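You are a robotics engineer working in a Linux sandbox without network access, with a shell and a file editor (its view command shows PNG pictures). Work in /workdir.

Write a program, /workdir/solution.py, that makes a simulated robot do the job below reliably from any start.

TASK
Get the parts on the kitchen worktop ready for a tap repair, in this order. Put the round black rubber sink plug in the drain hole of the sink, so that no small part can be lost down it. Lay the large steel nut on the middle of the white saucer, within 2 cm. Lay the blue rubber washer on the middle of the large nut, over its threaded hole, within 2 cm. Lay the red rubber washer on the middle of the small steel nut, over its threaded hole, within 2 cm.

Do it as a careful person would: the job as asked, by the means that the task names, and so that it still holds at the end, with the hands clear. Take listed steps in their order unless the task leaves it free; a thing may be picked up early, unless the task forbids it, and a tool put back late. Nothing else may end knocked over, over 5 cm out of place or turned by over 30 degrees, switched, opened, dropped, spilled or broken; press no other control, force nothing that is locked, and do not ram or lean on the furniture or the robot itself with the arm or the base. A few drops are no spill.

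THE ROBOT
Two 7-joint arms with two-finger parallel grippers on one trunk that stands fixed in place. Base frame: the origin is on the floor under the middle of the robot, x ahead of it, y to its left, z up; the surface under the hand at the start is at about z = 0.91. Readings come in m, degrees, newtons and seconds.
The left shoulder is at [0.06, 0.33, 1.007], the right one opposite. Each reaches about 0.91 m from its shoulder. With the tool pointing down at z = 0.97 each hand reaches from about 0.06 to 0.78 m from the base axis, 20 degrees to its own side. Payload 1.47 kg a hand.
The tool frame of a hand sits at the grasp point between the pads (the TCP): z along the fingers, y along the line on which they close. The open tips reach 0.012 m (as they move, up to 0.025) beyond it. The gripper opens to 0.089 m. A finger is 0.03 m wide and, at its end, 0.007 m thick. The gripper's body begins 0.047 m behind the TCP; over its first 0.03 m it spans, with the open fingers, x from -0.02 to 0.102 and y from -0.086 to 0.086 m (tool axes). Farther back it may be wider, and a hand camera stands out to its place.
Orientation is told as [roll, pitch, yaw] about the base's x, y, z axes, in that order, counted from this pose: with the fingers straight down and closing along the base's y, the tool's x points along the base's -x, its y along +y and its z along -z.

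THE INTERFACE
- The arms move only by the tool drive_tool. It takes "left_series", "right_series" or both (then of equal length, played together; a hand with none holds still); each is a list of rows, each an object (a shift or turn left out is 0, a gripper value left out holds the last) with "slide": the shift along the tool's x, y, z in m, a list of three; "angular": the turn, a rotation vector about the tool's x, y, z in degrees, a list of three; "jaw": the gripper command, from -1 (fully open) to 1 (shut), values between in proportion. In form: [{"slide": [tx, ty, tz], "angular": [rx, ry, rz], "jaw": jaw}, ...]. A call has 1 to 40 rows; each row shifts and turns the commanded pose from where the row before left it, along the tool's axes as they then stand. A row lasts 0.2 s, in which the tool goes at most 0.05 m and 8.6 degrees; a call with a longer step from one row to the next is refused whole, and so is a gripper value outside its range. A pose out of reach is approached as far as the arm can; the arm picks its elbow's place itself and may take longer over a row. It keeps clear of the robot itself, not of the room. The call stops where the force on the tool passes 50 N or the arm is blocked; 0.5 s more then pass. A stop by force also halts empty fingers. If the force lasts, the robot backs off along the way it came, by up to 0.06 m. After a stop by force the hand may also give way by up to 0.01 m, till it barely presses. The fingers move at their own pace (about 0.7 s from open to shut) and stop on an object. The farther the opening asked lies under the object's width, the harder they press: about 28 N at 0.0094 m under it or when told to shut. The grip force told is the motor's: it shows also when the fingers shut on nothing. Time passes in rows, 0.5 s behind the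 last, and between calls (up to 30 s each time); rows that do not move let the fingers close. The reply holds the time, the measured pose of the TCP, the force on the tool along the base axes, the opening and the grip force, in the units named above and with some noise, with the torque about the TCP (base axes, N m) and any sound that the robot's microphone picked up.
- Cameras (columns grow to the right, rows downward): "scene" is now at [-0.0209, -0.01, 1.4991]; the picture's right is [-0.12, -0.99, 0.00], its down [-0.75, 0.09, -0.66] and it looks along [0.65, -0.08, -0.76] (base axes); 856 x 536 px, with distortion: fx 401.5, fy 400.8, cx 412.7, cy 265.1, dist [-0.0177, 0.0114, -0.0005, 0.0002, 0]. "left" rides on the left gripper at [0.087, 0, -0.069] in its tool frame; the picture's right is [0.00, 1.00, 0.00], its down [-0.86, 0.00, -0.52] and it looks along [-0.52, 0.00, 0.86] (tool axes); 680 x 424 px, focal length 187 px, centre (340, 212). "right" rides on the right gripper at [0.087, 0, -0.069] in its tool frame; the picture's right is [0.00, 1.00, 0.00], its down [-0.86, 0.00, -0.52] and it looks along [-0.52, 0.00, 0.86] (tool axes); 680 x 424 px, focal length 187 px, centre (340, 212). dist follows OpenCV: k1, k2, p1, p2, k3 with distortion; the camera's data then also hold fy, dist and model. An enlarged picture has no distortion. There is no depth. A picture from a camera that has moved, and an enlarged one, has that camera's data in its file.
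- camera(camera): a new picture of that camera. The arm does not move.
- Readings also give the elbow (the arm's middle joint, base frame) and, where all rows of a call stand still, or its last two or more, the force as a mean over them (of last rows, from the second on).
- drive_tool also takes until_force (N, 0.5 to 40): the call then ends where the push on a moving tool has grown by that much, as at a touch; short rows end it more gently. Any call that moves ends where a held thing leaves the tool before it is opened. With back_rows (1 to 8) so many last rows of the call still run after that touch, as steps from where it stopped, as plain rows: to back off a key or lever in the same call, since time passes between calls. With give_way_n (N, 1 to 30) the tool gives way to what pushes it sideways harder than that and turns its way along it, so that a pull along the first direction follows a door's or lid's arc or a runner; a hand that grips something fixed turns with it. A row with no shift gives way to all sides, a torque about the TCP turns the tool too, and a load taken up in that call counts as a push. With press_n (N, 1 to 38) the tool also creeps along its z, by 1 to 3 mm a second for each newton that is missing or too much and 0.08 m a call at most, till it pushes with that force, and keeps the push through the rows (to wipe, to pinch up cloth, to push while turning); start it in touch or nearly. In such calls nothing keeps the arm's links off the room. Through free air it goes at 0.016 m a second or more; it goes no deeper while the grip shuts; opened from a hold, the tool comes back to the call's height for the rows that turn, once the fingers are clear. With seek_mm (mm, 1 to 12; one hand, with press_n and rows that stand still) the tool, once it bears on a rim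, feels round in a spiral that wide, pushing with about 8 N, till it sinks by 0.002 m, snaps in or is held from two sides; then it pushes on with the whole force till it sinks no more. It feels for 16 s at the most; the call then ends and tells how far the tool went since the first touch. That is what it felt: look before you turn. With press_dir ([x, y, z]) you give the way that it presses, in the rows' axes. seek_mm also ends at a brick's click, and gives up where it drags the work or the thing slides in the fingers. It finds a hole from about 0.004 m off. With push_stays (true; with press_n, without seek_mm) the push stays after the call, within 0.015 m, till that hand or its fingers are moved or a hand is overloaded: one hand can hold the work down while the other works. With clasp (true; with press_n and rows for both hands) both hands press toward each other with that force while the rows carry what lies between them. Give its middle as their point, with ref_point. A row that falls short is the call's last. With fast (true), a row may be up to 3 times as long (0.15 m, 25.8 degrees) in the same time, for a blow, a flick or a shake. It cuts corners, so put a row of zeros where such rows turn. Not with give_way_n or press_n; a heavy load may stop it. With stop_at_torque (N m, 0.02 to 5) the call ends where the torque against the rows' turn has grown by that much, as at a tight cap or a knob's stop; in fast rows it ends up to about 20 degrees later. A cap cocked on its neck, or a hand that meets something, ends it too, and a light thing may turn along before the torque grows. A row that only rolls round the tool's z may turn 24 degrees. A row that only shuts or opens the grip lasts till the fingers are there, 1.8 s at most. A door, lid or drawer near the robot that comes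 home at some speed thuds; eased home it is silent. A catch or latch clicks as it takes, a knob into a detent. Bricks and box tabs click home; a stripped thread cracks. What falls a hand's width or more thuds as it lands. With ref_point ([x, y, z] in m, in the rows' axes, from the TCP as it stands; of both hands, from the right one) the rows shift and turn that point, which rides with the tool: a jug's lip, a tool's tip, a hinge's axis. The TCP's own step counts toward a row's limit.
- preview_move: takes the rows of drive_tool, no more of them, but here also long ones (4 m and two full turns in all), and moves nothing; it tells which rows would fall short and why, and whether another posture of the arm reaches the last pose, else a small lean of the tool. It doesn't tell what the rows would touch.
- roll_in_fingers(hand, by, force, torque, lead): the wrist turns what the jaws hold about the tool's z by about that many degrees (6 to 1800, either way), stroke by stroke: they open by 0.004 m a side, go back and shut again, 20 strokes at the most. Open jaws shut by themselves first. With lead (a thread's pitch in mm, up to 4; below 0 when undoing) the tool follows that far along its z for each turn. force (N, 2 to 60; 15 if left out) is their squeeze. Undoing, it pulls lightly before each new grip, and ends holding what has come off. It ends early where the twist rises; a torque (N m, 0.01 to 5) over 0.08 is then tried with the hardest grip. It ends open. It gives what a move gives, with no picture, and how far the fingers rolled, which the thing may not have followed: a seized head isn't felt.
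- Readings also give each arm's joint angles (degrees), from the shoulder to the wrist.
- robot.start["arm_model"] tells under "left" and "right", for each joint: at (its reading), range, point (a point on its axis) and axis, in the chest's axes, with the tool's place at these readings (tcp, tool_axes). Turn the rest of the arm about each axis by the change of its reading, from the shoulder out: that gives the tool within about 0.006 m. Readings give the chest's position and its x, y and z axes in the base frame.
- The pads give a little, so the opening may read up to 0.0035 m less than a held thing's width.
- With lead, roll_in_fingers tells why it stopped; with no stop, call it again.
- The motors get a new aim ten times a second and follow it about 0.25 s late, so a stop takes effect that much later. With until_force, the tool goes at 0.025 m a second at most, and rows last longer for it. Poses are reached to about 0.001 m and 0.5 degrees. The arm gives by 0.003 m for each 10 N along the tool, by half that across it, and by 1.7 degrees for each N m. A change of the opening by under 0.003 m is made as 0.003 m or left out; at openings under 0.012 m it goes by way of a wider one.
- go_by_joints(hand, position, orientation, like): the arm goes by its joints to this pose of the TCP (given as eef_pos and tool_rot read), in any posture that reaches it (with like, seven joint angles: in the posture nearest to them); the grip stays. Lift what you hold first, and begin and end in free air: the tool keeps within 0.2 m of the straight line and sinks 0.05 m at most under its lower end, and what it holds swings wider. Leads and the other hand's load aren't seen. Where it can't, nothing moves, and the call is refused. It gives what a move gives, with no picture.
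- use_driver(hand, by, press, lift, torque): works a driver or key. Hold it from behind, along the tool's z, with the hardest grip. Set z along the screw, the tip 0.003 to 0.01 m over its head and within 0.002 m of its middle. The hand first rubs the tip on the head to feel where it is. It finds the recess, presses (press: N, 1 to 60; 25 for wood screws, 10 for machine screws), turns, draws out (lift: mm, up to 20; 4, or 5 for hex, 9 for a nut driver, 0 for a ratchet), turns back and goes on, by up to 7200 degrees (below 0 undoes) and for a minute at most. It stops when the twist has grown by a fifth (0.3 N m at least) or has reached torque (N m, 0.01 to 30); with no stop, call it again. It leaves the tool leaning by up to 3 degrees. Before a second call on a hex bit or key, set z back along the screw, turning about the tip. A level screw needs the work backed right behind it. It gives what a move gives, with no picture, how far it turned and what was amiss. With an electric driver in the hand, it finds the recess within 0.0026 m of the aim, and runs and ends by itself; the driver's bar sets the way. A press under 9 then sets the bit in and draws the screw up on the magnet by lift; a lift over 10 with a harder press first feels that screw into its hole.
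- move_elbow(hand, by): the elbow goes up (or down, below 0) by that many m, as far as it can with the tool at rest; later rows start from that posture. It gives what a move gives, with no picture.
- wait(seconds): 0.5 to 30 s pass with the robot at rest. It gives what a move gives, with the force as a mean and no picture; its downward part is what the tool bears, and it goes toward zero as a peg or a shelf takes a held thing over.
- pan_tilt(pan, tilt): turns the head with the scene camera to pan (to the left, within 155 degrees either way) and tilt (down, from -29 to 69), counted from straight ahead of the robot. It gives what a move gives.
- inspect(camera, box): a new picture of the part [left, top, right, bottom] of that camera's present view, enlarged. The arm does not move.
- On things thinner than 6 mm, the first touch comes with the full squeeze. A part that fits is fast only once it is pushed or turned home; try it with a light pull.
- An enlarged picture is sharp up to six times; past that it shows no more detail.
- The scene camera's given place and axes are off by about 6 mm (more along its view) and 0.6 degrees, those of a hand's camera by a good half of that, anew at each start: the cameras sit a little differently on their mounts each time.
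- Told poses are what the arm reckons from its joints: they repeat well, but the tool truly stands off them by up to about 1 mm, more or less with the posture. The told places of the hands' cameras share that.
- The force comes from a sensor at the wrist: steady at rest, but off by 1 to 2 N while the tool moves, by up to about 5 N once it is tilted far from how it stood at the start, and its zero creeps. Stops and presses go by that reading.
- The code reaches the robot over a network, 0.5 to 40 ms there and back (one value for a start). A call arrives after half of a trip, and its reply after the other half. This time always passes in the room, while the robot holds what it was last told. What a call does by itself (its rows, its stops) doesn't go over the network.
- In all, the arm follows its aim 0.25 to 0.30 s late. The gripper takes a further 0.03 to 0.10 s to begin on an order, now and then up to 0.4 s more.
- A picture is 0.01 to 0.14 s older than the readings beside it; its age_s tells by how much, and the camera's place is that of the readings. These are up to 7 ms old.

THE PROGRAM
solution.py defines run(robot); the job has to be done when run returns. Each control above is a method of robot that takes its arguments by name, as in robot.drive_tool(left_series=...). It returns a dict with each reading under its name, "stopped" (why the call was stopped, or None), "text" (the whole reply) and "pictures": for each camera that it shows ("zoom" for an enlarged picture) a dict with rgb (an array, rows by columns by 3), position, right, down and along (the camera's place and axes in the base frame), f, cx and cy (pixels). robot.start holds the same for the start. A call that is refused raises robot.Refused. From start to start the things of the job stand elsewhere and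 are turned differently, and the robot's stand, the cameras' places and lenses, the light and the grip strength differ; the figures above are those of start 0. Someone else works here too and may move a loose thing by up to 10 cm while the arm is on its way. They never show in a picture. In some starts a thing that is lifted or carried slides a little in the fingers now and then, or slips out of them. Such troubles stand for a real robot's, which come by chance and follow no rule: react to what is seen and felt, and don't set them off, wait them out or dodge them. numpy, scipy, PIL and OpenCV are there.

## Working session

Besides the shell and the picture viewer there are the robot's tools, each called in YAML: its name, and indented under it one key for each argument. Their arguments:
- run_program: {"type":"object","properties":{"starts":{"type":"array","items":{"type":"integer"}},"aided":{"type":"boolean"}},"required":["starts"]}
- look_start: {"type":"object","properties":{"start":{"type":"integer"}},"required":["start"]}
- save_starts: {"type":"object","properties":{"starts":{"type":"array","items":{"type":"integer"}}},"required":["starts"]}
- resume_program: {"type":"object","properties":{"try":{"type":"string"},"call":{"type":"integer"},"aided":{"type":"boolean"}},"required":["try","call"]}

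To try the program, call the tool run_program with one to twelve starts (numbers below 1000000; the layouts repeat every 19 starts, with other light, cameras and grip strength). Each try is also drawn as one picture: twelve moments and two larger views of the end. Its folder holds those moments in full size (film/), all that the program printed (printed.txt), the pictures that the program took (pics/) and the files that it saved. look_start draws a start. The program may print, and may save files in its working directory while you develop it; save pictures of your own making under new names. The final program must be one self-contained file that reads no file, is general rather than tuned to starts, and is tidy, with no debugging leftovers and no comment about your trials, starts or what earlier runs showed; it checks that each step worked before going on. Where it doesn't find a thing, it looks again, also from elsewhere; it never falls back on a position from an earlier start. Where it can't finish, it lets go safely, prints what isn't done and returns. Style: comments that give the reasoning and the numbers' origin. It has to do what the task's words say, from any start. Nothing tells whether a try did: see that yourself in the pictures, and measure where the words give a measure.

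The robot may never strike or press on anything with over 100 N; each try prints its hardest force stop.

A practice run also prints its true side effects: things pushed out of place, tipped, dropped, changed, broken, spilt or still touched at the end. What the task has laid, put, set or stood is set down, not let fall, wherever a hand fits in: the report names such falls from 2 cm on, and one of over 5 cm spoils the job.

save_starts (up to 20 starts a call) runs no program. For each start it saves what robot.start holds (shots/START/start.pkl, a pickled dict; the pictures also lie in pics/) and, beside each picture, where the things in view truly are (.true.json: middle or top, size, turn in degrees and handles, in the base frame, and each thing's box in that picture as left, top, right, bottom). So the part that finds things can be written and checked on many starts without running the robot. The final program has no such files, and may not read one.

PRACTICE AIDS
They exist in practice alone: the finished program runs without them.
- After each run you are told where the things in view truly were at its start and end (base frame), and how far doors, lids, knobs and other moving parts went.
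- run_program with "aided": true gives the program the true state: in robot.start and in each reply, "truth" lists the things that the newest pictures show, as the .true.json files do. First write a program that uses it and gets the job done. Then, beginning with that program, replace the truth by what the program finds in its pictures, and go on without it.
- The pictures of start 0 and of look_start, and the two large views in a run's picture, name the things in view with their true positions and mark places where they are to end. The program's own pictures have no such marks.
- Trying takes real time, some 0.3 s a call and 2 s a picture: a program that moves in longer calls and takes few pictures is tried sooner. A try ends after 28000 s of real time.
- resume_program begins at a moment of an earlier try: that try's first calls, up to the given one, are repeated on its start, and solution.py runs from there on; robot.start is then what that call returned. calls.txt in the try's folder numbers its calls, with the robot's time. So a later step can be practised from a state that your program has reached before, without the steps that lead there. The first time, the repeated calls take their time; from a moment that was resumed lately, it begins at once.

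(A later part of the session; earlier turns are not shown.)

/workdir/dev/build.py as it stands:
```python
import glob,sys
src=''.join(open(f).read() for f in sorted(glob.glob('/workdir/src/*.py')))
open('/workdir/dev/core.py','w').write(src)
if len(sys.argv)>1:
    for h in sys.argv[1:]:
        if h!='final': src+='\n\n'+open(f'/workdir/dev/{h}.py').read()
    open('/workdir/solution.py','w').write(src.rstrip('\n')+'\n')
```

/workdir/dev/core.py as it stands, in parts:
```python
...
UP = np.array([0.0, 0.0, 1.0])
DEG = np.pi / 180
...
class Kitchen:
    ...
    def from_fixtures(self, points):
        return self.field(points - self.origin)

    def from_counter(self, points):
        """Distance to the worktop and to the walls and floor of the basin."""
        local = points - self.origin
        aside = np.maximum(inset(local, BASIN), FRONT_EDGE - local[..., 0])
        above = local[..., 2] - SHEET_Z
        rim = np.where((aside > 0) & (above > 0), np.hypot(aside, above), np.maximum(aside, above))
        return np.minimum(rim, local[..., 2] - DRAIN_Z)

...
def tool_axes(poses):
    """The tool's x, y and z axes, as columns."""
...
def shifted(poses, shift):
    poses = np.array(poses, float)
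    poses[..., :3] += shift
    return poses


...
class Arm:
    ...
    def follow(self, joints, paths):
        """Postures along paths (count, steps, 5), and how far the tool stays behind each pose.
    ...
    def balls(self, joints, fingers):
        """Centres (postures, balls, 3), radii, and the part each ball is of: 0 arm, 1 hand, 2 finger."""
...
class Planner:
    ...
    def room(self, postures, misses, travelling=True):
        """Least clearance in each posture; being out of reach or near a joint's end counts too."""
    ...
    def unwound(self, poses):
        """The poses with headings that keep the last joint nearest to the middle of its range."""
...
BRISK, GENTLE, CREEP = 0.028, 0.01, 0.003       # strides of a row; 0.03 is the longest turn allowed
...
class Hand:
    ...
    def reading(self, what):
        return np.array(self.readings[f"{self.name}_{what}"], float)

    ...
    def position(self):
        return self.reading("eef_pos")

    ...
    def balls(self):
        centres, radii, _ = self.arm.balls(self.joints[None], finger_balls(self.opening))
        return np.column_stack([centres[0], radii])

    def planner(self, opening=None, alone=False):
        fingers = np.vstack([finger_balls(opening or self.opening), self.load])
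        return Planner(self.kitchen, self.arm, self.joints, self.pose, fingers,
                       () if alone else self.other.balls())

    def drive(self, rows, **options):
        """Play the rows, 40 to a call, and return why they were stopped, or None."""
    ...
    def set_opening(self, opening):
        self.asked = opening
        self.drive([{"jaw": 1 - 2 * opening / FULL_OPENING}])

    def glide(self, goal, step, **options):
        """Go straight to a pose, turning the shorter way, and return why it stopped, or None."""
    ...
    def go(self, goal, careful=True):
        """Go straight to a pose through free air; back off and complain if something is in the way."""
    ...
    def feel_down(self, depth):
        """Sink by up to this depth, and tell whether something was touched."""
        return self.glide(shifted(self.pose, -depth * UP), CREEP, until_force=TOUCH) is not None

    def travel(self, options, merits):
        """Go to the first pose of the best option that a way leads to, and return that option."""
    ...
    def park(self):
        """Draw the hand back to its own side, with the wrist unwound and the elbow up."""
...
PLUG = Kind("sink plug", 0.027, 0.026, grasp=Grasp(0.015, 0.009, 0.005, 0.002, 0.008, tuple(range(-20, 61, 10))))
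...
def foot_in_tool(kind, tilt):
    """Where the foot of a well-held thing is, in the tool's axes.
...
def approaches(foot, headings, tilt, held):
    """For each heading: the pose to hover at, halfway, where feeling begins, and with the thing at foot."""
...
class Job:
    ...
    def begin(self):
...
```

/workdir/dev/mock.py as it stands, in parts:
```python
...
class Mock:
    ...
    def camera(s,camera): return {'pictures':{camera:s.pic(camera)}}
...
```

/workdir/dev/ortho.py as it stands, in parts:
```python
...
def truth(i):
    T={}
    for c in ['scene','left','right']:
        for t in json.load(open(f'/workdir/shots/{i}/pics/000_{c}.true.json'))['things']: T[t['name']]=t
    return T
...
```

```bash
cd /workdir; cat > dev/x.py <<'E'
import sys; sys.path.insert(0,'/workdir/dev')
import mock; from mock import *
mock.VERB=False
np.set_printoptions(linewidth=250)
core.ARM_MARGIN=0.0
for i in map(int,sys.argv[1:]):
    m=Mock(i);j=Job(m);j.begin();P=m.things[PLUG].foot
    print(i,(P-m.o).round(3),m.o[:2])
    hs=np.arange(-180,180,5)*DEG
    for h in j.hands:
        pl=h.planner(0.031,alone=True);res=[]
        for t in range(-45,76,5):
          for dx in (-0.008,0,0.008):
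            if abs(t)>20 and dx*t<0: continue
            held=foot_in_tool(PLUG,t*DEG)+np.array([dx*(1 if abs(t)<=20 else 0.5),0,-0.003 if abs(t)>=40 else 0])@tool_axes(np.array([0,0,0,0,t*DEG]))
            o=approaches(P,hs,t*DEG,held)[:,[3,3]];o[:,0,2]+=0.005;o=pl.unwound(o)
            way=np.linspace(pl.pose,o[:,0],16,axis=1);q,mi=pl.arm.follow(pl.joints,np.concatenate([way,o],1));r=pl.room(q[:,16:],mi[:,16:],False).min(1)
            k=r.argmax();c,rad,parts=pl.arm.balls(q[k,-1][None],pl.fingers);d=np.minimum(j.kitchen.from_fixtures(c),np.where(parts==2,9,j.kitchen.from_counter(c)))[0]-rad;b=d.argmin()
            res.append((r[k],t,dx,int(round(hs[k]/DEG)),parts[b],rad[b],(c[0,b]-j.kitchen.origin).round(2).tolist(),d[b].round(3),np.degrees(q[k,-1]).round().astype(int).tolist()))
        res.sort(key=lambda x:-x[0]);seen=set()
        for r in res:
            key=r[1]//20
            if key in seen or r[0]<res[0][0]-0.01 or r[0]<-0.02 or len(seen)>1: continue
            seen.add(key);print('   ',h.name,round(r[0]*1000),*r[1:])
E
(OMP_NUM_THREADS=1 python3 dev/x.py 0 1 2 3 4 5 6 7 8 9 > /tmp/a.txt & OMP_NUM_THREADS=1 python3 dev/x.py 10 11 12 13 14 15 16 17 18 > /tmp/b.txt; wait); cat /tmp/a.txt /tmp/b.txt
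```

```text
0 [ 0.039 -0.305  0.145] [0.525 0.295]
    left 13 65 0.008 -40 1 0.02 [-0.04, -0.24, 0.94] 0.013 [-106, -29, 126, 136, -32, -51, 37]
    left 12 -40 -0.008 150 1 0.02 [0.01, -0.29, 1.04] 0.016 [33, 8, -1, 129, -20, 4, -158]
    right 14 -40 -0.008 140 1 0.021 [-0.06, -0.23, 0.95] 0.016 [30, 24, 20, 96, -52, 70, -69]
    right 6 -45 -0.008 -150 1 0.021 [-0.07, -0.37, 0.94] 0.006 [24, 7, 1, 130, -53, -4, -131]
1 [ 0.077 -0.473  0.145] [0.525 0.345]
    left 35 -25 -0.008 -180 1 0.021 [-0.04, -0.47, 0.98] 0.043 [43, 35, 3, 78, -25, 52, -122]
    left 35 -20 -0.008 -180 1 0.021 [-0.04, -0.47, 0.99] 0.052 [43, 37, 2, 73, -18, 57, -127]
    right 35 -25 -0.008 -180 1 0.021 [-0.04, -0.47, 0.98] 0.043 [30, 7, -7, 121, -17, 31, -144]
    right 35 -20 -0.008 -180 1 0.021 [-0.04, -0.47, 0.99] 0.052 [32, 8, -9, 117, -11, 37, -150]
2 [ 0.189 -0.249  0.145] [0.525 0.345]
    left 35 -25 -0.008 80 2 0.016 [0.15, -0.21, 0.99] 0.037 [8, 50, 5, 50, 21, 80, 88]
    left 35 35 0.008 -95 1 0.021 [0.19, -0.27, 1.06] 0.036 [22, 49, -28, 58, 56, 83, -103]
    right -6 -45 0 -85 1 0.026 [0.17, -0.31, 1.0] -0.006 [17, 67, 18, 29, 27, 72, 101]
    right -7 45 0 95 1 0.026 [0.17, -0.31, 1.0] -0.006 [22, 68, -5, 27, 50, 76, -83]
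3 [-0.005 -0.294  0.145] [0.525 0.345]
    left 31 -30 -0.008 140 1 0.021 [-0.1, -0.22, 0.97] 0.034 [-53, -17, 83, 132, 48, 27, 134]
    left 31 55 0.008 -45 1 0.02 [-0.08, -0.22, 0.96] 0.031 [118, -21, -91, 151, -6, -23, -22]
    right 31 -30 -0.008 140 1 0.021 [-0.1, -0.22, 0.97] 0.034 [28, 28, 30, 89, -45, 75, -69]
    right 25 55 0.008 20 1 0.021 [-0.03, -0.3, 1.06] 0.025 [-65, -29, 109, 138, 12, -16, 25]
4 [ 0.182 -0.391  0.145] [0.525 0.645]
    left 35 50 0.008 45 2 0.016 [0.12, -0.39, 0.98] 0.036 [-20, 32, 50, 101, -83, 68, 110]
    left 26 35 0.008 45 2 0.016 [0.12, -0.38, 0.99] 0.026 [-6, 26, 26, 95, -54, 55, 91]
    right 35 50 0.008 45 2 0.016 [0.12, -0.39, 0.98] 0.036 [24, 64, 35, 52, -48, 23, 19]
5 [ 0.168 -0.427  0.145] [0.525 0.345]
    left 35 45 0 15 1 0.021 [0.17, -0.43, 1.06] 0.035 [21, 48, 36, 70, -76, 64, 91]
    left 34 -30 0 -160 1 0.021 [0.06, -0.47, 0.97] 0.034 [37, 52, 6, 51, -34, 66, -108]
    right 35 -25 -0.008 -135 1 0.02 [0.16, -0.43, 1.04] 0.038 [4, 26, 17, 95, 5, 38, 150]
    right 35 -20 -0.008 -135 1 0.02 [0.17, -0.43, 1.04] 0.036 [3, 28, 19, 90, -1, 45, 154]
6 [ 0.037 -0.261  0.145] [0.525 0.345]
    left 23 45 0.008 15 1 0.021 [0.04, -0.26, 1.06] 0.024 [-63, -27, 93, 131, -23, 18, 73]
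    left 22 -35 -0.008 -170 1 0.021 [-0.08, -0.28, 0.96] 0.024 [26, 3, 5, 126, -47, 32, -102]
    right 23 45 0.008 15 1 0.021 [0.04, -0.26, 1.06] 0.024 [-86, -25, 124, 119, -16, 7, 49]
    right 22 -35 -0.008 -170 1 0.021 [-0.08, -0.28, 0.96] 0.024 [29, 19, 15, 107, -47, 32, -112]
7 [ 0.155 -0.446  0.145] [0.575 0.295]
    left 35 45 0.008 0 0 0.04 [-0.04, -0.35, 1.11] 0.037 [-117, -62, 136, 56, 9, 38, 45]
    right 35 -25 -0.008 -145 1 0.021 [0.06, -0.51, 0.98] 0.043 [4, 28, 10, 91, 7, 38, 153]
    right 35 -20 -0.008 -140 1 0.02 [0.15, -0.45, 1.04] 0.052 [3, 31, 12, 85, 4, 47, 150]
8 [ 0.208 -0.274  0.145] [0.525 0.345]
    left 35 30 0.008 -90 2 0.016 [0.16, -0.24, 0.99] 0.037 [11, 50, 2, 52, 29, 74, -85]
    left 35 40 0 -90 0 0.04 [0.06, -0.06, 1.13] 0.038 [12, 49, -6, 57, 46, 74, -95]
    right 1 -35 0 -95 2 0.016 [0.16, -0.3, 0.99] 0.001 [16, 65, 20, 32, 13, 68, 115]
    right 1 35 0 85 2 0.016 [0.16, -0.3, 0.99] 0.001 [20, 64, 8, 32, 25, 69, -68]
9 [ 0.034 -0.463  0.145] [0.525 0.295]
    left 35 -25 -0.008 -180 1 0.021 [-0.08, -0.46, 0.98] 0.043 [30, 39, 30, 75, -45, 61, -108]
    left 35 -20 -0.008 -180 1 0.021 [-0.09, -0.46, 0.99] 0.052 [31, 40, 29, 71, -39, 64, -113]
    right 35 -25 -0.008 -180 1 0.021 [-0.08, -0.46, 0.98] 0.043 [32, -3, -12, 132, -19, 28, -145]
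    right 35 -20 -0.008 -180 1 0.021 [-0.09, -0.46, 0.99] 0.052 [35, -2, -14, 129, -13, 35, -150]
10 [ 0.131 -0.428  0.145] [0.525 0.345]
    left 35 -25 -0.008 -170 2 0.016 [0.1, -0.39, 0.99] 0.036 [26, 42, 23, 68, -40, 61, -112]
    left 35 -20 -0.008 -170 2 0.016 [0.1, -0.39, 0.99] 0.036 [27, 44, 22, 63, -34, 65, -117]
    right 35 -25 -0.008 -135 1 0.021 [0.05, -0.51, 0.98] 0.043 [0, 20, 22, 105, 6, 34, 150]
    right 35 -20 -0.008 -130 1 0.021 [0.05, -0.52, 0.99] 0.052 [-1, 22, 23, 99, 2, 43, 148]
11 [ 0.205 -0.341  0.145] [0.575 0.295]
    left -12 -40 -0.008 105 2 0.016 [0.15, -0.31, 0.99] -0.012 [14, 67, 19, 30, 17, 62, 118]
    left -12 40 0.008 -75 2 0.016 [0.15, -0.31, 0.99] -0.012 [13, 67, 23, 31, 14, 61, -61]
    right 7 65 0 60 2 0.016 [0.22, -0.41, 0.97] 0.008 [31, 44, -27, 82, 101, 53, -110]
    right 6 55 0 60 2 0.016 [0.14, -0.36, 0.98] 0.006 [20, 41, -9, 78, 75, 42, -96]
12 [ 0.21  -0.24   0.145] [0.525 0.445]
    left 35 -25 -0.008 90 1 0.014 [0.26, -0.17, 1.08] 0.036 [-7, 47, 16, 57, 14, 76, 91]
    left 35 -20 -0.008 90 1 0.014 [0.26, -0.18, 1.08] 0.036 [-6, 47, 16, 55, 8, 77, 94]
    right -4 65 0.008 80 1 0.035 [0.17, -0.34, 0.99] -0.004 [33, 68, -12, 38, 82, 52, -90]
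13 [ 0.187 -0.252  0.145] [0.575 0.345]
    left 29 45 0.008 -85 0 0.04 [0.05, -0.04, 1.1] 0.029 [9, 52, -7, 53, 53, 73, -95]
    left 25 35 0.008 -85 2 0.016 [0.14, -0.22, 0.99] 0.025 [8, 54, 2, 47, 34, 73, -85]
    right -18 75 0 90 2 0.016 [0.14, -0.3, 0.95] -0.017 [21, 83, -41, 19, 117, 79, -95]
    right -20 -30 0 -175 1 0.035 [0.13, -0.28, 1.04] -0.02 [32, 69, 14, 22, -30, 64, -143]
14 [-0.014 -0.439  0.145] [0.525 0.345]
    left 35 -25 -0.008 -180 1 0.021 [-0.13, -0.44, 0.98] 0.043 [25, 20, 27, 103, -38, 49, -108]
    left 35 -20 -0.008 -180 1 0.021 [-0.13, -0.44, 0.99] 0.052 [27, 20, 25, 100, -31, 52, -113]
    right 35 -25 -0.008 -180 1 0.021 [-0.13, -0.44, 0.98] 0.043 [37, -5, -6, 133, -25, 32, -130]
    right 35 -20 -0.008 -180 1 0.021 [-0.13, -0.44, 0.99] 0.052 [39, -4, -8, 130, -18, 37, -136]
15 [ 0.122 -0.469  0.145] [0.575 0.345]
    left 35 -25 -0.008 160 0 0.04 [0.02, -0.34, 1.16] 0.037 [18, 55, 39, 55, -46, 58, -145]
    left 35 25 0 -20 0 0.04 [0.03, -0.34, 1.16] 0.038 [15, 59, 50, 52, -56, 63, 37]
    right 35 -25 -0.008 -180 1 0.021 [0.0, -0.47, 0.98] 0.043 [6, 24, 16, 98, -24, 37, -144]
    right 35 -20 -0.008 -180 1 0.021 [0.0, -0.47, 0.99] 0.052 [8, 25, 14, 94, -18, 44, -149]
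16 [ 0.039 -0.255  0.145] [0.575 0.345]
    left 22 50 0.008 25 2 0.008 [0.04, -0.23, 0.94] 0.023 [-78, -40, 104, 120, -14, 23, 75]
    left 19 -35 -0.008 -165 2 0.008 [0.04, -0.23, 0.94] 0.021 [17, 12, 13, 115, -48, 37, -101]
    right 22 55 0.008 25 1 0.021 [0.02, -0.26, 1.06] 0.023 [-102, -31, 133, 117, -20, -14, 44]
    right 22 60 0.008 20 1 0.02 [-0.06, -0.29, 0.95] 0.022 [-91, -40, 122, 119, -7, -18, 44]
17 [ 0.054 -0.37   0.145] [0.525 0.345]
    left 34 -30 -0.008 -110 1 0.021 [0.01, -0.48, 0.97] 0.034 [27, 52, 41, 53, -55, 103, -53]
    left 31 55 0 65 1 0.02 [0.01, -0.46, 0.96] 0.031 [-101, -80, 95, 48, 24, 97, 91]
    right 34 -30 -0.008 -110 1 0.021 [0.01, -0.48, 0.97] 0.034 [-4, 14, 31, 113, 24, 35, 117]
    right 31 55 0.008 50 1 0.02 [-0.01, -0.45, 0.96] 0.031 [136, -42, -92, 129, 64, -21, -102]
18 [ 0.186 -0.305  0.145] [0.525 0.945]
    left -1 -35 -0.008 -80 2 0.016 [0.15, -0.35, 0.99] -0.001 [-6, 56, -20, 46, -19, 77, -93]
    left -1 35 0.008 100 2 0.016 [0.15, -0.35, 0.99] -0.001 [-11, 55, -8, 45, -29, 78, 90]
```

```bash
cd /workdir; cat > dev/t_drag.py <<'E'
def run(robot):
    job = Job(robot)
    T = {}
    def upd(r):
        for t in r.get('truth') or []: T[t['name']] = t
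    upd(robot.start)
    job.locate_sink = lambda: T['sink outlet']['top'][:2]
    job.begin()
    h = job.hands[0]
    def plug():
        upd(robot.camera(camera='left')); t = T['sink plug']; print('   plug', t['centre'], t['tilt'], t['foot_top_z'], 'tcp', h.position, 'F', h.reading('force')); return np.array([*t['centre'][:2], 0.912])
    upd(robot.camera(camera='scene')); P = np.array([*T['sink plug']['centre'][:2], 0.912])
    h.set_opening(0.0)
    for tilt, head, force, way in ((50, -30, 4, 180), (30, -30, 8, 90), (0, -30, 4, 0)):
        d = np.array([np.cos(head * DEG), np.sin(head * DEG), 0])
        corner = P - 0.019 * d + 0.005 * UP
        o = approaches(corner, [head * DEG], tilt * DEG, np.array([-0.015 if tilt else 0.01, 0, 0.0243]))
        o = h.travel(o, [1.0])
        P0 = plug(); h.go(o[2]); print('touch', h.feel_down(0.02)); plug()
        shift = 0.03 * np.array([np.cos((head + way) * DEG), np.sin((head + way) * DEG), 0])
        r = h.drive([{}] * 3, press_n=force, press_dir=(-UP @ h.axes).tolist()); print(r, h.position, h.reading('force'))
        r = h.drive([{'slide': (shift @ h.axes / 10).tolist()}] * 10, press_n=force, press_dir=(-UP @ h.axes).tolist()); print(r)
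        plug(); h.glide(shifted(h.pose, 0.03 * UP), GENTLE); P = plug(); print('tilt', tilt, 'asked', shift.round(3), 'moved', (P - P0).round(3))
    h.park()
E
python3 dev/build.py t_drag
```

```text
(no output)
```

run_program:
  starts: [14]
  aided: true

```text
start 14: the program crashed; ended at 49 s after 23 calls; force stops 0; side effects: none; picture: runs/008_start14/film.png
truly, at the start (base frame, m): sink plug middle [0.511, -0.094, 0.925], turned 31.0 degrees; sink outlet top [0.525, 0.345, 0.767], turned -90.0 degrees; m sixteen nut middle [0.276, -0.333, 0.916], turned -53.0 degrees; saucer middle [0.53, -0.371, 0.919], turned 63.0 degrees; trap washer middle [0.38, -0.26, 0.911], turned -66.0 degrees; hose washer middle [0.279, -0.296, 0.911], turned 77.0 degrees; m ten nut middle [0.524, -0.216, 0.914], turned -62.0 degrees; key tag middle [0.32, -0.439, 0.911], turned 0.0 degrees; tap lever middle [0.623, 0.026, 1.064], turned to -0.0 degrees (shut 0.0, open 28.0); dishwasher start key middle [0.248, -0.315, 0.815], slid to -0.0 (shut 0.0, open 0.003); dish cloth middle [0.608, 0.105, 0.997], its own corners [[0.633, 0.07, 0.944], [0.598, 0.156, 0.957], [0.579, 0.151, 0.958], [0.611, 0.064, 0.945]], 20% lying open; kettle lid middle [0.661, -0.639, 1.136], turned to -0.0 degrees (shut 0.0, open 82.0)
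truly, at the end (base frame, m): sink plug middle [0.44, -0.04, 0.925], turned 34.0 degrees; sink outlet top [0.525, 0.345, 0.767], turned -90.0 degrees; m sixteen nut middle [0.276, -0.333, 0.916], turned -53.0 degrees; saucer middle [0.53, -0.371, 0.919], turned 63.0 degrees; trap washer middle [0.38, -0.26, 0.911], turned -66.0 degrees; hose washer middle [0.279, -0.296, 0.911], turned 77.0 degrees; m ten nut middle [0.524, -0.216, 0.914], turned -62.0 degrees; key tag middle [0.32, -0.439, 0.911], turned 0.0 degrees; dish cloth middle [0.608, 0.105, 0.997], its own corners [[0.633, 0.07, 0.944], [0.598, 0.156, 0.957], [0.579, 0.151, 0.958], [0.611, 0.064, 0.945]], 20% lying open; tap lever middle [0.623, 0.026, 1.064], turned to -0.0 degrees (shut 0.0, open 28.0); dishwasher start key middle [0.248, -0.315, 0.815], slid to -0.0 (shut 0.0, open 0.003); cutlery drawer middle [0.448, -0.74, 0.797], slid to 0.0 (shut 0.0, open 0.42); kettle switch middle [0.58, -0.707, 0.948], turned to 0.0 degrees (shut 0.0, open 14.0); kettle cord middle [0.747, -0.266, 0.945]; kettle plug middle [0.829, -0.078, 1.075], turned -90.0 degrees
truly, parts that move: tap lever turns from 0 (shut) to 28 (open) degrees: -0 at the start, -0 to -0 on the way, -0 at the end; dishwasher start key slides from 0 (shut) to 3 (open) mm: -0 at the start, -0 to -0 on the way, -0 at the end; kettle lid turns from 0 (shut) to 82 (open) degrees: -0 at the start, -0 to -0 on the way, -0 at the end; kettle switch turns from 0 (shut) to 14 (open) degrees: 0 at the start, 0 to 0 on the way, 0 at the end; cutlery drawer slides from 0 (shut) to 420 (open) mm: 0 at the start, 0 to 0 on the way, 0 at the end
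   plug [0.495, -0.081, 0.925] 0 [0.912, 0.938] tcp [ 0.463  -0.0678  0.9863] F [-1.2  0.2  0.2]
touch True
   plug [0.437, -0.038, 0.925] 0 [0.912, 0.938] tcp [ 0.487  -0.0797  0.9402] F [-1.5  0.6  1. ]
None [ 0.4871 -0.0798  0.9401] [-2.3  1.2  4.4]
None
   plug [0.437, -0.038, 0.925] 0 [0.912, 0.938] tcp [ 0.4622 -0.0649  0.94  ] F [ 0.3 -0.7  3.3]
   plug [0.437, -0.038, 0.925] 0 [0.912, 0.938] tcp [ 0.4613 -0.0647  0.9678] F [-1.3 -0.4 -0.1]
tilt 50 asked [-0.026  0.015  0.   ] moved [-0.058  0.043  0.   ]
   plug [0.437, -0.038, 0.925] 0 [0.912, 0.938] tcp [ 0.4065 -0.02    0.988 ] F [-0.6  0.1 -0.3]
Traceback (most recent call last):
  File "solution.py", line 1012, in run
    P0 = plug(); h.go(o[2]); print('touch', h.feel_down(0.02)); plug()
                 ~~~~^^^^^^
  File "solution.py", line 487, in go
    raise Setback(f"the {self.name} hand was {stopped}")
<run_path>.Setback: the left hand was stopped in row 4 (left hand): the force on the tool changed by as much as was asked; the commanded pose now lies on the row's line, as far along as the tool got
```

```bash
cd /workdir; cat runs/008_start14/calls.txt | cut -c1-170; cat runs/008_start14/printed.txt | head -20; grep -m3 -i plug runs/006_start14/printed.txt | cut -c1-200
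```

```text
1 6.8 s drive_tool
2 9.6 s drive_tool
3 10.4 s move_elbow
4 19.2 s drive_tool
5 23.0 s drive_tool
6 24.4 s drive_tool
7 25.6 s move_elbow
8 25.7 s camera
9 27.1 s drive_tool
10 32.6 s drive_tool
11 32.6 s camera
12 35.0 s drive_tool
13 36.8 s drive_tool
14 36.8 s camera
15 38.0 s drive_tool
16 40.6 s drive_tool
17 40.6 s camera
18 42.0 s drive_tool
19 42.1 s camera
20 45.7 s drive_tool
21 45.8 s camera
22 48.2 s drive_tool
23 49.2 s drive_tool
   plug [0.495, -0.081, 0.925] 0 [0.912, 0.938] tcp [ 0.463  -0.0678  0.9863] F [-1.2  0.2  0.2]
touch True
   plug [0.437, -0.038, 0.925] 0 [0.912, 0.938] tcp [ 0.487  -0.0797  0.9402] F [-1.5  0.6  1. ]
None [ 0.4871 -0.0798  0.9401] [-2.3  1.2  4.4]
None
   plug [0.437, -0.038, 0.925] 0 [0.912, 0.938] tcp [ 0.4622 -0.0649  0.94  ] F [ 0.3 -0.7  3.3]
   plug [0.437, -0.038, 0.925] 0 [0.912, 0.938] tcp [ 0.4613 -0.0647  0.9678] F [-1.3 -0.4 -0.1]
tilt 50 asked [-0.026  0.015  0.   ] moved [-0.058  0.043  0.   ]
   plug [0.437, -0.038, 0.925] 0 [0.912, 0.938] tcp [ 0.4065 -0.02    0.988 ] F [-0.6  0.1 -0.3]
Traceback (most recent call last):
  File "solution.py", line 1012, in run
    P0 = plug(); h.go(o[2]); print('touch', h.feel_down(0.02)); plug()
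                 ~~~~^^^^^^
  File "solution.py", line 487, in go
    raise Setback(f"the {self.name} hand was {stopped}")
<run_path>.Setback: the left hand was stopped in row 4 (left hand): the force on the tool changed by as much as was asked; the commanded pose now lies on the row's line, as far along as the tool got
{'name': 'sink plug', 'centre': [0.419, -0.095, 0.98], 'size': [0.054, 0.054, 0.026], 'yaw': 32.0, 'tilt': 0, 'foot_top_z': [0.967, 0.993]}
{'name': 'sink plug', 'centre': [0.525, 0.345, 0.82], 'size': [0.054, 0.054, 0.026], 'yaw': 137.0, 'tilt': 0, 'foot_top_z': [0.807, 0.833]} {'name': 'sink outlet', 'top': [0.525, 0.345, 0.767], 'size'
{'name': 'sink plug', 'centre': [0.525, 0.345, 0.78], 'size': [0.054, 0.054, 0.026], 'yaw': 137.0, 'tilt': 0, 'foot_top_z': [0.767, 0.793]}
```

View /workdir/runs/008_start14/film.png

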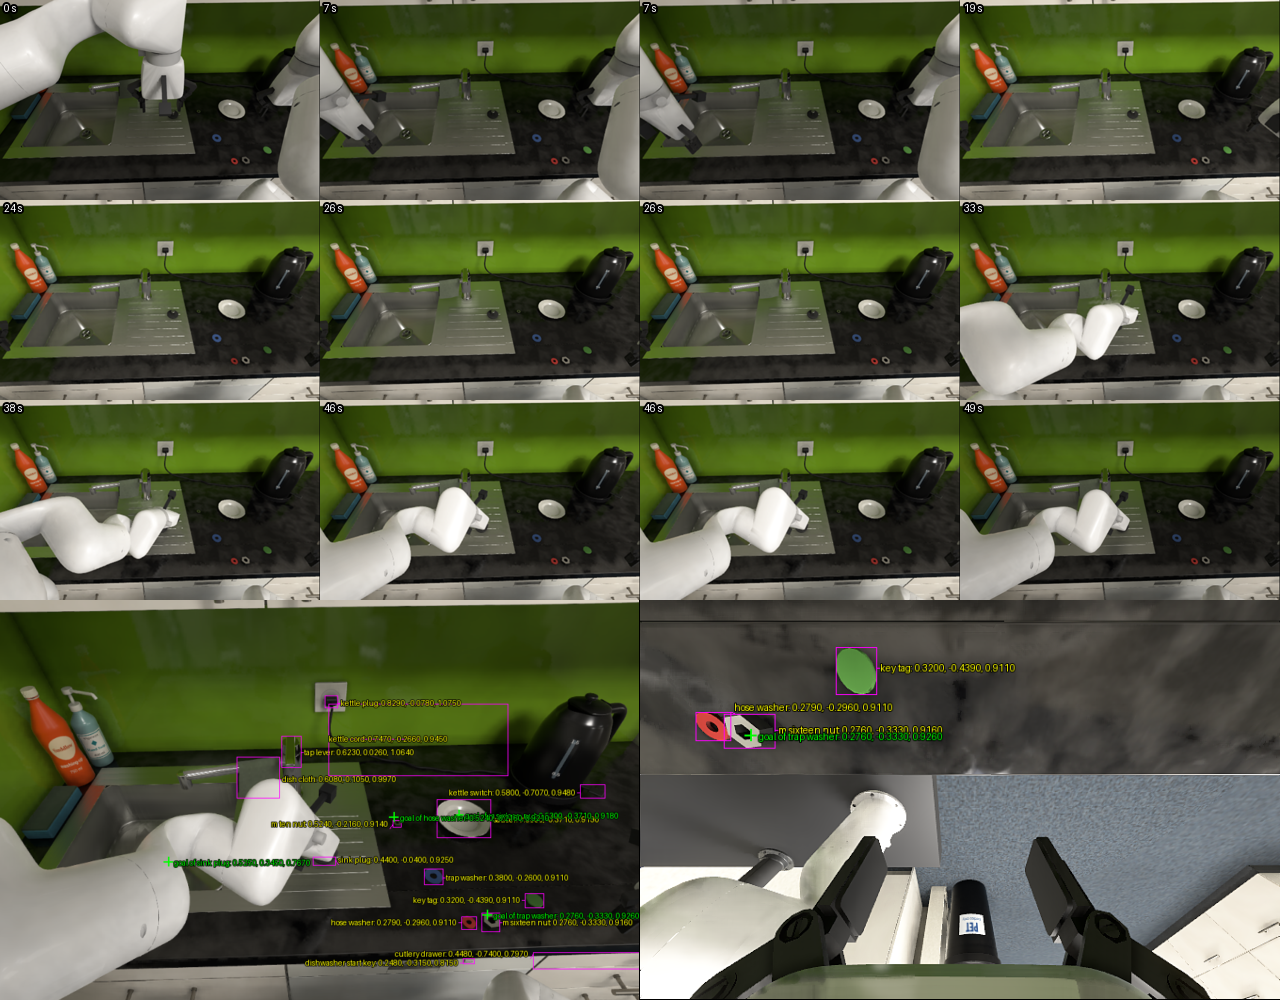

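```bash
cd /workdir
python3 - <<'E'
p='/workdir/dev/t_drag.py'; s=open(p).read()
s=s.replace("((50, -30, 4, 180), (30, -30, 8, 90), (0, -30, 4, 0))","((50, -30, 4, 180), (50, -30, 4, 180), (35, -30, 8, 90), (35, -30, 3, 0), (0, -30, 4, 0))")
s=s.replace("corner = P - 0.019 * d + 0.005 * UP","corner = P - 0.013 * d + 0.019 * np.cross(UP, d) + 0.005 * UP")
s=s.replace("-0.015 if tilt else 0.01","-0.015")
s=s.replace("        P0 = plug(); h.go(o[2]);","        robot.wait(seconds=2); P0 = plug()\n        if np.linalg.norm(P0 - P) > 0.003: P = P0; continue\n        h.go(o[2]);")
open(p,'w').write(s)
E
python3 dev/build.py t_drag
```

```text
(no output)
```

run_program:
  starts: [14]
  aided: true

```text
start 14: the program crashed; ended at 92 s after 64 calls; force stops 1, the hardest at 50 N; side effects: none; picture: runs/009_start14/film.png
truly, at the start (base frame, m): sink plug middle [0.511, -0.094, 0.925], turned 31.0 degrees; sink outlet top [0.525, 0.345, 0.767], turned -90.0 degrees; m sixteen nut middle [0.276, -0.333, 0.916], turned -53.0 degrees; saucer middle [0.53, -0.371, 0.919], turned 63.0 degrees; trap washer middle [0.38, -0.26, 0.911], turned -66.0 degrees; hose washer middle [0.279, -0.296, 0.911], turned 77.0 degrees; m ten nut middle [0.524, -0.216, 0.914], turned -62.0 degrees; key tag middle [0.32, -0.439, 0.911], turned 0.0 degrees; tap lever middle [0.623, 0.026, 1.064], turned to -0.0 degrees (shut 0.0, open 28.0); dishwasher start key middle [0.248, -0.315, 0.815], slid to -0.0 (shut 0.0, open 0.003); dish cloth middle [0.608, 0.105, 0.997], its own corners [[0.633, 0.07, 0.944], [0.598, 0.156, 0.957], [0.579, 0.151, 0.958], [0.611, 0.064, 0.945]], 20% lying open; kettle lid middle [0.661, -0.639, 1.136], turned to -0.0 degrees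 (shut 0.0, open 82.0)
truly, at the end (base frame, m): sink plug middle [0.535, -0.111, 0.925], turned 27.0 degrees; m sixteen nut middle [0.276, -0.333, 0.916], turned -53.0 degrees; saucer middle [0.53, -0.371, 0.919], turned 63.0 degrees; trap washer middle [0.38, -0.26, 0.911], turned -66.0 degrees; hose washer middle [0.279, -0.296, 0.911], turned 77.0 degrees; m ten nut middle [0.524, -0.216, 0.914], turned -62.0 degrees; key tag middle [0.32, -0.439, 0.911], turned 0.0 degrees; dish cloth middle [0.608, 0.105, 0.997], its own corners [[0.633, 0.07, 0.944], [0.598, 0.156, 0.957], [0.579, 0.151, 0.958], [0.611, 0.064, 0.945]], 20% lying open; kettle cord middle [0.747, -0.266, 0.945]; dishwasher start key middle [0.248, -0.315, 0.815], slid to -0.0 (shut 0.0, open 0.003); cutlery drawer middle [0.448, -0.74, 0.797], slid to 0.0 (shut 0.0, open 0.42); kettle switch middle [0.58, -0.707, 0.948], turned to 0.0 degrees (shut 0.0, open 14.0)
truly, parts that move: tap lever turns from 0 (shut) to 28 (open) degrees: -0 at the start, -0 to -0 on the way, -0 at the end; dishwasher start key slides from 0 (shut) to 3 (open) mm: -0 at the start, -0 to -0 on the way, -0 at the end; kettle lid turns from 0 (shut) to 82 (open) degrees: -0 at the start, -0 to -0 on the way, -0 at the end; kettle switch turns from 0 (shut) to 14 (open) degrees: 0 at the start, 0 to 0 on the way, 0 at the end; cutlery drawer slides from 0 (shut) to 420 (open) mm: 0 at the start, 0 to 0 on the way, 0 at the end
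0.938] tcp [ 0.4735 -0.0512  0.9743] F [-0.9  0.2  0. ]
tilt 50 asked [-0.026  0.015  0.   ] moved [-0.012  0.008  0.   ]
   plug [0.497, -0.085, 0.925] 0 [0.912, 0.938] tcp [ 0.4773 -0.0507  0.9874] F [-1.2 -0.3 -0.1]
touch True
   plug [0.497, -0.085, 0.925] 0 [0.912, 0.938] tcp [ 0.4935 -0.0618  0.9526] F [-1.1  0.4  0.2]
None [ 0.4941 -0.0613  0.951 ] [-2.   1.3  7. ]
stopped in row 3 (left hand): the force on the tool passed its limit at 50 N (the readings are from after the stop); the commanded pose is now the measured one
   plug [0.497, -0.085, 0.925] 0 [0.912, 0.938] tcp [ 0.494  -0.0583  0.9484] F [-1.5  0.5  1. ]
   plug [0.497, -0.085, 0.925] 0 [0.912, 0.938] tcp [ 0.4946 -0.0583  0.9782] F [-0.8 -0.3  0.1]
tilt 35 asked [0.015 0.026 0.   ] moved [0. 0. 0.]
   plug [0.497, -0.085, 0.925] 0 [0.912, 0.938] tcp [ 0.4766 -0.0514  0.9876] F [-1.  -0.2  0.2]
touch True
   plug [0.497, -0.085, 0.925] 0 [0.912, 0.938] tcp [ 0.4933 -0.0621  0.9526] F [-0.8  0.   0.1]
None [ 0.4939 -0.0617  0.9514] [-1.6  1.   3.4]
None
   plug [0.513, -0.098, 0.925] 0 [0.912, 0.938] tcp [ 0.5193 -0.0768  0.9486] F [-1.2 -0.1  0.2]
   plug [0.513, -0.098, 0.925] 0 [0.912, 0.938] tcp [ 0.5206 -0.0769  0.9788] F [-0.7  0.   0.1]
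tilt 35 asked [ 0.026 -0.015  0.   ] moved [ 0.016 -0.013  0.   ]
   plug [0.513, -0.098, 0.925] 0 [0.912, 0.938] tcp [ 0.5235 -0.0826  0.9828] F [-0.4 -0.1 -0.6]
touch True
   plug [0.514, -0.098, 0.925] 0 [0.912, 0.938] tcp [ 0.5246 -0.0825  0.9553] F [-0.7  0.   1.7]
None [ 0.5245 -0.0825  0.9552] [ 0.8 -0.6  3.2]
None
   plug [0.535, -0.111, 0.925] 0 [0.912, 0.938] tcp [ 0.5493 -0.0966  0.9551] F [-2.6  2.7  4.9]
   plug [0.535, -0.111, 0.925] 0 [0.912, 0.938] tcp [ 0.5505 -0.0974  0.9832] F [-0.2 -0.4 -0.8]
tilt 0 asked [ 0.026 -0.015  0.   ] moved [ 0.022 -0.013  0.   ]
Traceback (most recent call last):
  File "solution.py", line 1019, in run
    h.park()
    ~~~~~~^^
  File "solution.py", line 520, in park
    self.travel(options, merit(room, 0.02 * aside - 0.001 * np.abs(options[:, 0, 3])))
    ~~~~~~~~~~~^^^^^^^^^^^^^^^^^^^^^^^^^^^^^^^^^^^^^^^^^^^^^^^^^^^^^^^^^^^^^^^^^^^^^^^
  File "solution.py", line 510, in travel
    raise Setback(f"no clear way for the {self.name} hand")
<run_path>.Setback: no clear way for the left hand
```

```bash
cd /workdir; cat runs/009_start14/printed.txt
```

```text
   plug [0.511, -0.094, 0.925] 0 [0.912, 0.938] tcp [ 0.4799 -0.0538  0.9873] F [-1.3  0.   0.3]
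touch True
   plug [0.511, -0.094, 0.925] 0 [0.912, 0.938] tcp [ 0.501  -0.0661  0.947 ] F [-1.4 -0.1  0.6]
None [ 0.5005 -0.0667  0.9468] [-3.4  0.9  4.8]
None
   plug [0.509, -0.093, 0.925] 0 [0.912, 0.938] tcp [ 0.4768 -0.0519  0.94  ] F [ 0.7 -1.5  4.5]
   plug [0.509, -0.093, 0.925] 0 [0.912, 0.938] tcp [ 0.4759 -0.0508  0.9677] F [-1.2  0.  -0.1]
tilt 50 asked [-0.026  0.015  0.   ] moved [-0.002  0.001  0.   ]
   plug [0.509, -0.093, 0.925] 0 [0.912, 0.938] tcp [ 0.4762 -0.0528  0.986 ] F [-1.4 -0.5 -0.1]
touch True
   plug [0.51, -0.093, 0.925] 0 [0.912, 0.938] tcp [ 0.4997 -0.0654  0.947 ] F [-0.9 -0.4  0.5]
None [ 0.4996 -0.0656  0.9469] [-0.6 -0.7  2.6]
None
   plug [0.497, -0.085, 0.925] 0 [0.912, 0.938] tcp [ 0.4736 -0.0507  0.9439] F [-1.   0.  -0.3]
   plug [0.497, -0.085, 0.925] 0 [0.912, 0.938] tcp [ 0.4735 -0.0512  0.9743] F [-0.9  0.2  0. ]
tilt 50 asked [-0.026  0.015  0.   ] moved [-0.012  0.008  0.   ]
   plug [0.497, -0.085, 0.925] 0 [0.912, 0.938] tcp [ 0.4773 -0.0507  0.9874] F [-1.2 -0.3 -0.1]
touch True
   plug [0.497, -0.085, 0.925] 0 [0.912, 0.938] tcp [ 0.4935 -0.0618  0.9526] F [-1.1  0.4  0.2]
None [ 0.4941 -0.0613  0.951 ] [-2.   1.3  7. ]
stopped in row 3 (left hand): the force on the tool passed its limit at 50 N (the readings are from after the stop); the commanded pose is now the measured one
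   plug [0.497, -0.085, 0.925] 0 [0.912, 0.938] tcp [ 0.494  -0.0583  0.9484] F [-1.5  0.5  1. ]
   plug [0.497, -0.085, 0.925] 0 [0.912, 0.938] tcp [ 0.4946 -0.0583  0.9782] F [-0.8 -0.3  0.1]
tilt 35 asked [0.015 0.026 0.   ] moved [0. 0. 0.]
   plug [0.497, -0.085, 0.925] 0 [0.912, 0.938] tcp [ 0.4766 -0.0514  0.9876] F [-1.  -0.2  0.2]
touch True
   plug [0.497, -0.085, 0.925] 0 [0.912, 0.938] tcp [ 0.4933 -0.0621  0.9526] F [-0.8  0.   0.1]
None [ 0.4939 -0.0617  0.9514] [-1.6  1.   3.4]
None
   plug [0.513, -0.098, 0.925] 0 [0.912, 0.938] tcp [ 0.5193 -0.0768  0.9486] F [-1.2 -0.1  0.2]
   plug [0.513, -0.098, 0.925] 0 [0.912, 0.938] tcp [ 0.5206 -0.0769  0.9788] F [-0.7  0.   0.1]
tilt 35 asked [ 0.026 -0.015  0.   ] moved [ 0.016 -0.013  0.   ]
   plug [0.513, -0.098, 0.925] 0 [0.912, 0.938] tcp [ 0.5235 -0.0826  0.9828] F [-0.4 -0.1 -0.6]
touch True
   plug [0.514, -0.098, 0.925] 0 [0.912, 0.938] tcp [ 0.5246 -0.0825  0.9553] F [-0.7  0.   1.7]
None [ 0.5245 -0.0825  0.9552] [ 0.8 -0.6  3.2]
None
   plug [0.535, -0.111, 0.925] 0 [0.912, 0.938] tcp [ 0.5493 -0.0966  0.9551] F [-2.6  2.7  4.9]
   plug [0.535, -0.111, 0.925] 0 [0.912, 0.938] tcp [ 0.5505 -0.0974  0.9832] F [-0.2 -0.4 -0.8]
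tilt 0 asked [ 0.026 -0.015  0.   ] moved [ 0.022 -0.013  0.   ]
Traceback (most recent call last):
  File "solution.py", line 1019, in run
    h.park()
    ~~~~~~^^
  File "solution.py", line 520, in park
    self.travel(options, merit(room, 0.02 * aside - 0.001 * np.abs(options[:, 0, 3])))
    ~~~~~~~~~~~^^^^^^^^^^^^^^^^^^^^^^^^^^^^^^^^^^^^^^^^^^^^^^^^^^^^^^^^^^^^^^^^^^^^^^^
  File "solution.py", line 510, in travel
    raise Setback(f"no clear way for the {self.name} hand")
<run_path>.Setback: no clear way for the left hand
```

```bash
cd /workdir; cat > dev/log.py <<'E'
import pickle as _pickle, time as _time
class _Logged:
    def __init__(s, robot):
        s._r = robot; s.start = robot.start; s.Refused = robot.Refused; s.log = []; s.T = {}; s.note('start', {}, robot.start)
    def note(s, name, args, reply):
        for t in reply.get('truth') or []: s.T[t['name']] = t
        for p in (reply.get('pictures') or {}).values():
            p['truth'] = {t['name']: t for t in reply.get('truth') or []}; p['call'] = len(s.log)
        s.log.append((name, args, {k: ({c: {a: b for a, b in p.items() if a != 'rgb'} for c, p in v.items()} if k == 'pictures' and v else v) for k, v in reply.items()}))
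    def __getattr__(s, name):
        def call(**args):
            reply = getattr(s._r, name)(**args); s.note(name, args, reply); return reply
        return call
_run = run
QUERIES = []
def run(robot):
    r = _Logged(robot); t = _time.time()
    try: _run(r)
    finally:
        _pickle.dump({'log': r.log, 'queries': QUERIES}, open('log.pkl', 'wb')); print('cpu', round(_time.process_time()), 'wall', round(_time.time() - t))
E
cat > dev/t_drag.py <<'E'
def run(robot):
    job = Job(robot)
    T = robot.T
    job.locate_sink = lambda: T['sink outlet']['top'][:2]
    job.begin()
    h = job.hands[1]
    def plug():
        robot.camera(camera='right'); t = T['sink plug']; print('   plug', t['centre'], t['tilt'], 'tcp', h.position, 'F', h.reading('force')); return np.array([*t['centre'][:2], 0.912])
    robot.camera(camera='scene'); P = np.array([*T['sink plug']['centre'][:2], 0.912])
    h.set_opening(0.0)
    for tilt, head, force, way, lat, lon in ((40, 20, 4, 220, -0.025, -0.006), (40, 20, 4, 220, -0.025, -0.006), (40, 20, 9, 220, -0.025, -0.006), (62, 20, 4, 40, 0, -0.022), (62, 20, 4, 220, 0, -0.022), (62, 20, 9, 220, 0, -0.022)):
        d = np.array([np.cos(head * DEG), np.sin(head * DEG), 0])
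        corner = P + lon * d + lat * np.cross(UP, d) + 0.005 * UP
        o = approaches(corner, [head * DEG], tilt * DEG, np.array([-0.015, 0, 0.0243]))
        o = h.travel(o, [1.0])
        robot.wait(seconds=2); P0 = plug()
        if np.linalg.norm(P0 - P) > 0.003: P = P0; continue
        h.go(o[2]); print('touch', h.feel_down(0.02), round(h.position[2] - o[3, 2], 4))
        shift = 0.02 * np.array([np.cos((head + way) * DEG), np.sin((head + way) * DEG), 0])
        r = h.drive([{}] * 5, press_n=force, press_dir=(-UP @ h.axes).tolist()); print(r, h.position, h.reading('force'))
        r = h.drive([{'slide': (shift @ h.axes / 10).tolist()}] * 10, press_n=force, press_dir=(-UP @ h.axes).tolist()); print(r)
        plug(); h.glide(shifted(h.pose, 0.045 * UP), GENTLE); P = plug(); print('tilt', tilt, force, 'asked', shift.round(3), 'moved', (P - P0).round(3))
    h.park()
E
python3 dev/build.py t_drag log
```

```text
(no output)
```

run_program:
  starts: [5]
  aided: true

```text
start 5: the program ran to its end; ended at 112 s after 70 calls; force stops 0; side effects: none; picture: runs/010_start5/film.png
truly, at the start (base frame, m): sink plug middle [0.693, -0.082, 0.925], turned -66.0 degrees; sink outlet top [0.525, 0.345, 0.767], turned -90.0 degrees; m sixteen nut middle [0.298, -0.31, 0.916], turned 167.0 degrees; saucer middle [0.558, -0.339, 0.919], turned -119.0 degrees; trap washer middle [0.283, -0.432, 0.911], turned -11.0 degrees; hose washer middle [0.316, -0.501, 0.911], turned 100.0 degrees; m ten nut middle [0.412, -0.37, 0.914], turned -21.0 degrees; key tag middle [0.32, -0.447, 0.911], turned 0.0 degrees; sponge middle [0.582, 0.6, 0.926]; dishwasher start key middle [0.248, -0.315, 0.815], slid to -0.0 (shut 0.0, open 0.003);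 tea towel middle [0.021, 0.615, 1.019], its own corners [[0.029, 0.648, 0.643], [0.017, 0.59, 0.647], [-0.019, 0.6, 1.242], [0.023, 0.649, 1.228]], 4% lying open; dish cloth middle [0.608, 0.105, 0.997], its own corners [[0.633, 0.07, 0.944], [0.598, 0.156, 0.957], [0.579, 0.151, 0.958], [0.611, 0.064, 0.945]], 20% lying open; washing-up liquid bottle middle [0.715, 0.6, 1.04], turned -48.0 degrees
truly, at the end (base frame, m): sink plug middle [0.698, -0.077, 0.925], turned -63.0 degrees; sink outlet top [0.525, 0.345, 0.767], turned -90.0 degrees; m sixteen nut middle [0.298, -0.31, 0.916], turned 167.0 degrees; saucer middle [0.558, -0.339, 0.919], turned -119.0 degrees; trap washer middle [0.283, -0.432, 0.911], turned -11.0 degrees; hose washer middle [0.316, -0.501, 0.911], turned 100.0 degrees; m ten nut middle [0.412, -0.37, 0.914], turned -21.0 degrees; key tag middle [0.32, -0.447, 0.911], turned 0.0 degrees; tea towel middle [0.021, 0.615, 1.019], its own corners [[0.029, 0.648, 0.643], [0.017, 0.59, 0.647], [-0.019, 0.6, 1.242], [0.023, 0.649, 1.228]], 4% lying open; dishwasher start key middle [0.248, -0.315, 0.815], slid to -0.0 (shut 0.0, open 0.003); cutlery drawer middle [0.448, -0.74, 0.797], slid to 0.0 (shut 0.0, open 0.42); kettle switch middle [0.58, -0.707, 0.948], turned to 0.0 degrees (shut 0.0, open 14.0); sponge middle [0.582, 0.6, 0.926]
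truly, parts that move: dishwasher start key slides from 0 (shut) to 3 (open) mm: -0 at the start, -0 to -0 on the way, -0 at the end; kettle switch turns from 0 (shut) to 14 (open) degrees: 0 at the start, 0 to 0 on the way, 0 at the end; cutlery drawer slides from 0 (shut) to 420 (open) mm: 0 at the start, 0 to 0 on the way, 0 at the end; tap lever turns from 0 (shut) to 28 (open) degrees: -0 at the start, -0 to -0 on the way, -0 at the end
   plug [0.693, -0.082, 0.925] 0 tcp [ 0.6728 -0.1178  0.9894] F [ 0.  -0.7  0.1]
touch True 0.0018
None [ 0.6927 -0.1087  0.9469] [-0.7 -1.4  4.3]
None
   plug [0.691, -0.084, 0.925] 0 tcp [ 0.6824 -0.1267  0.9403] F [ 0.7 -0.6  1.4]
   plug [0.691, -0.084, 0.925] 0 tcp [ 0.6816 -0.1263  0.9845] F [-0.1 -0.6  0. ]
tilt 40 4 asked [-0.01  -0.017  0.   ] moved [-0.002 -0.002  0.   ]
   plug [0.691, -0.084, 0.925] 0 tcp [ 0.6696 -0.1182  0.9872] F [-0.2 -0.4  0.2]
touch True 0.0019
None [ 0.6908 -0.1107  0.947 ] [-2.9 -1.4  6.2]
None
   plug [0.69, -0.088, 0.925] 0 tcp [ 0.6797 -0.1287  0.9408] F [-0.1 -0.6  0. ]
   plug [0.69, -0.088, 0.925] 0 tcp [ 0.6796 -0.1277  0.9855] F [-0.1 -0.3  0. ]
tilt 40 4 asked [-0.01  -0.017  0.   ] moved [-0.001 -0.004  0.   ]
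   plug [0.69, -0.088, 0.925] 0 tcp [ 0.6687 -0.1235  0.9864] F [-0.3 -0.8 -0.5]
touch True 0.002
None [ 0.69   -0.1151  0.9469] [-4.2 -2.2 10.4]
None
   plug [0.689, -0.088, 0.925] 0 tcp [ 0.6805 -0.1284  0.9403] F [1.9 2.6 6.7]
   plug [0.689, -0.088, 0.925] 0 tcp [ 0.6805 -0.1321  0.9782] F [-0.2 -0.7  0. ]
tilt 40 9 asked [-0.01  -0.017  0.   ] moved [-0.001  0.     0.   ]
   plug [0.689, -0.088, 0.925] 0 tcp [ 0.6261 -0.1112  0.9841] F [ 0.  -0.7  0.3]
touch True 0.0018
None [ 0.6548 -0.0997  0.9433] [-1.5 -1.2  4.6]
None
   plug [0.698, -0.077, 0.925] 0 tcp [ 0.6651 -0.0842  0.9432] F [-1.8 -3.3  3.8]
   plug [0.698, -0.077, 0.925] 0 tcp [ 0.665  -0.0823  0.9858] F [ 0.  -1.   0.1]
tilt 62 4 asked [0.01  0.017 0.   ] moved [0.009 0.011 0.   ]
   plug [0.698, -0.077, 0.925] 0 tcp [ 0.6353 -0.0994  0.9845] F [ 0.2 -0.8  0.5]
touch True 0.0018
None [ 0.664  -0.0903  0.9433] [-1.4 -1.4  4.5]
None
   plug [0.698, -0.077, 0.925] 0 tcp [ 0.6544 -0.1056  0.9367] F [1.1 1.1 3.8]
   plug [0.698, -0.077, 0.925] 0 tcp [ 0.6543 -0.1069  0.9793] F [ 0.1 -0.8  0.3]
tilt 62 4 asked [-0.01  -0.017  0.   ] moved [0. 0. 0.]
   plug [0.698, -0.077, 0.925] 0 tcp [ 0.6351 -0.0993  0.9838] F [-0.3 -0.6  0.5]
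touch True 0.0021
None [ 0.6634 -0.09    0.9433] [-5.4 -2.2  9.4]
None
   plug [0.698, -0.077, 0.925] 0 tcp [ 0.6552 -0.1048  0.9366] F [2.  2.5 7.3]
   plug [0.698, -0.077, 0.925] 0 tcp [ 0.6542 -0.1078  0.9763] F [ 0.  -0.8  0.3]
tilt 62 9 asked [-0.01  -0.017  0.   ] moved [0. 0. 0.]
cpu 3 wall 121
```

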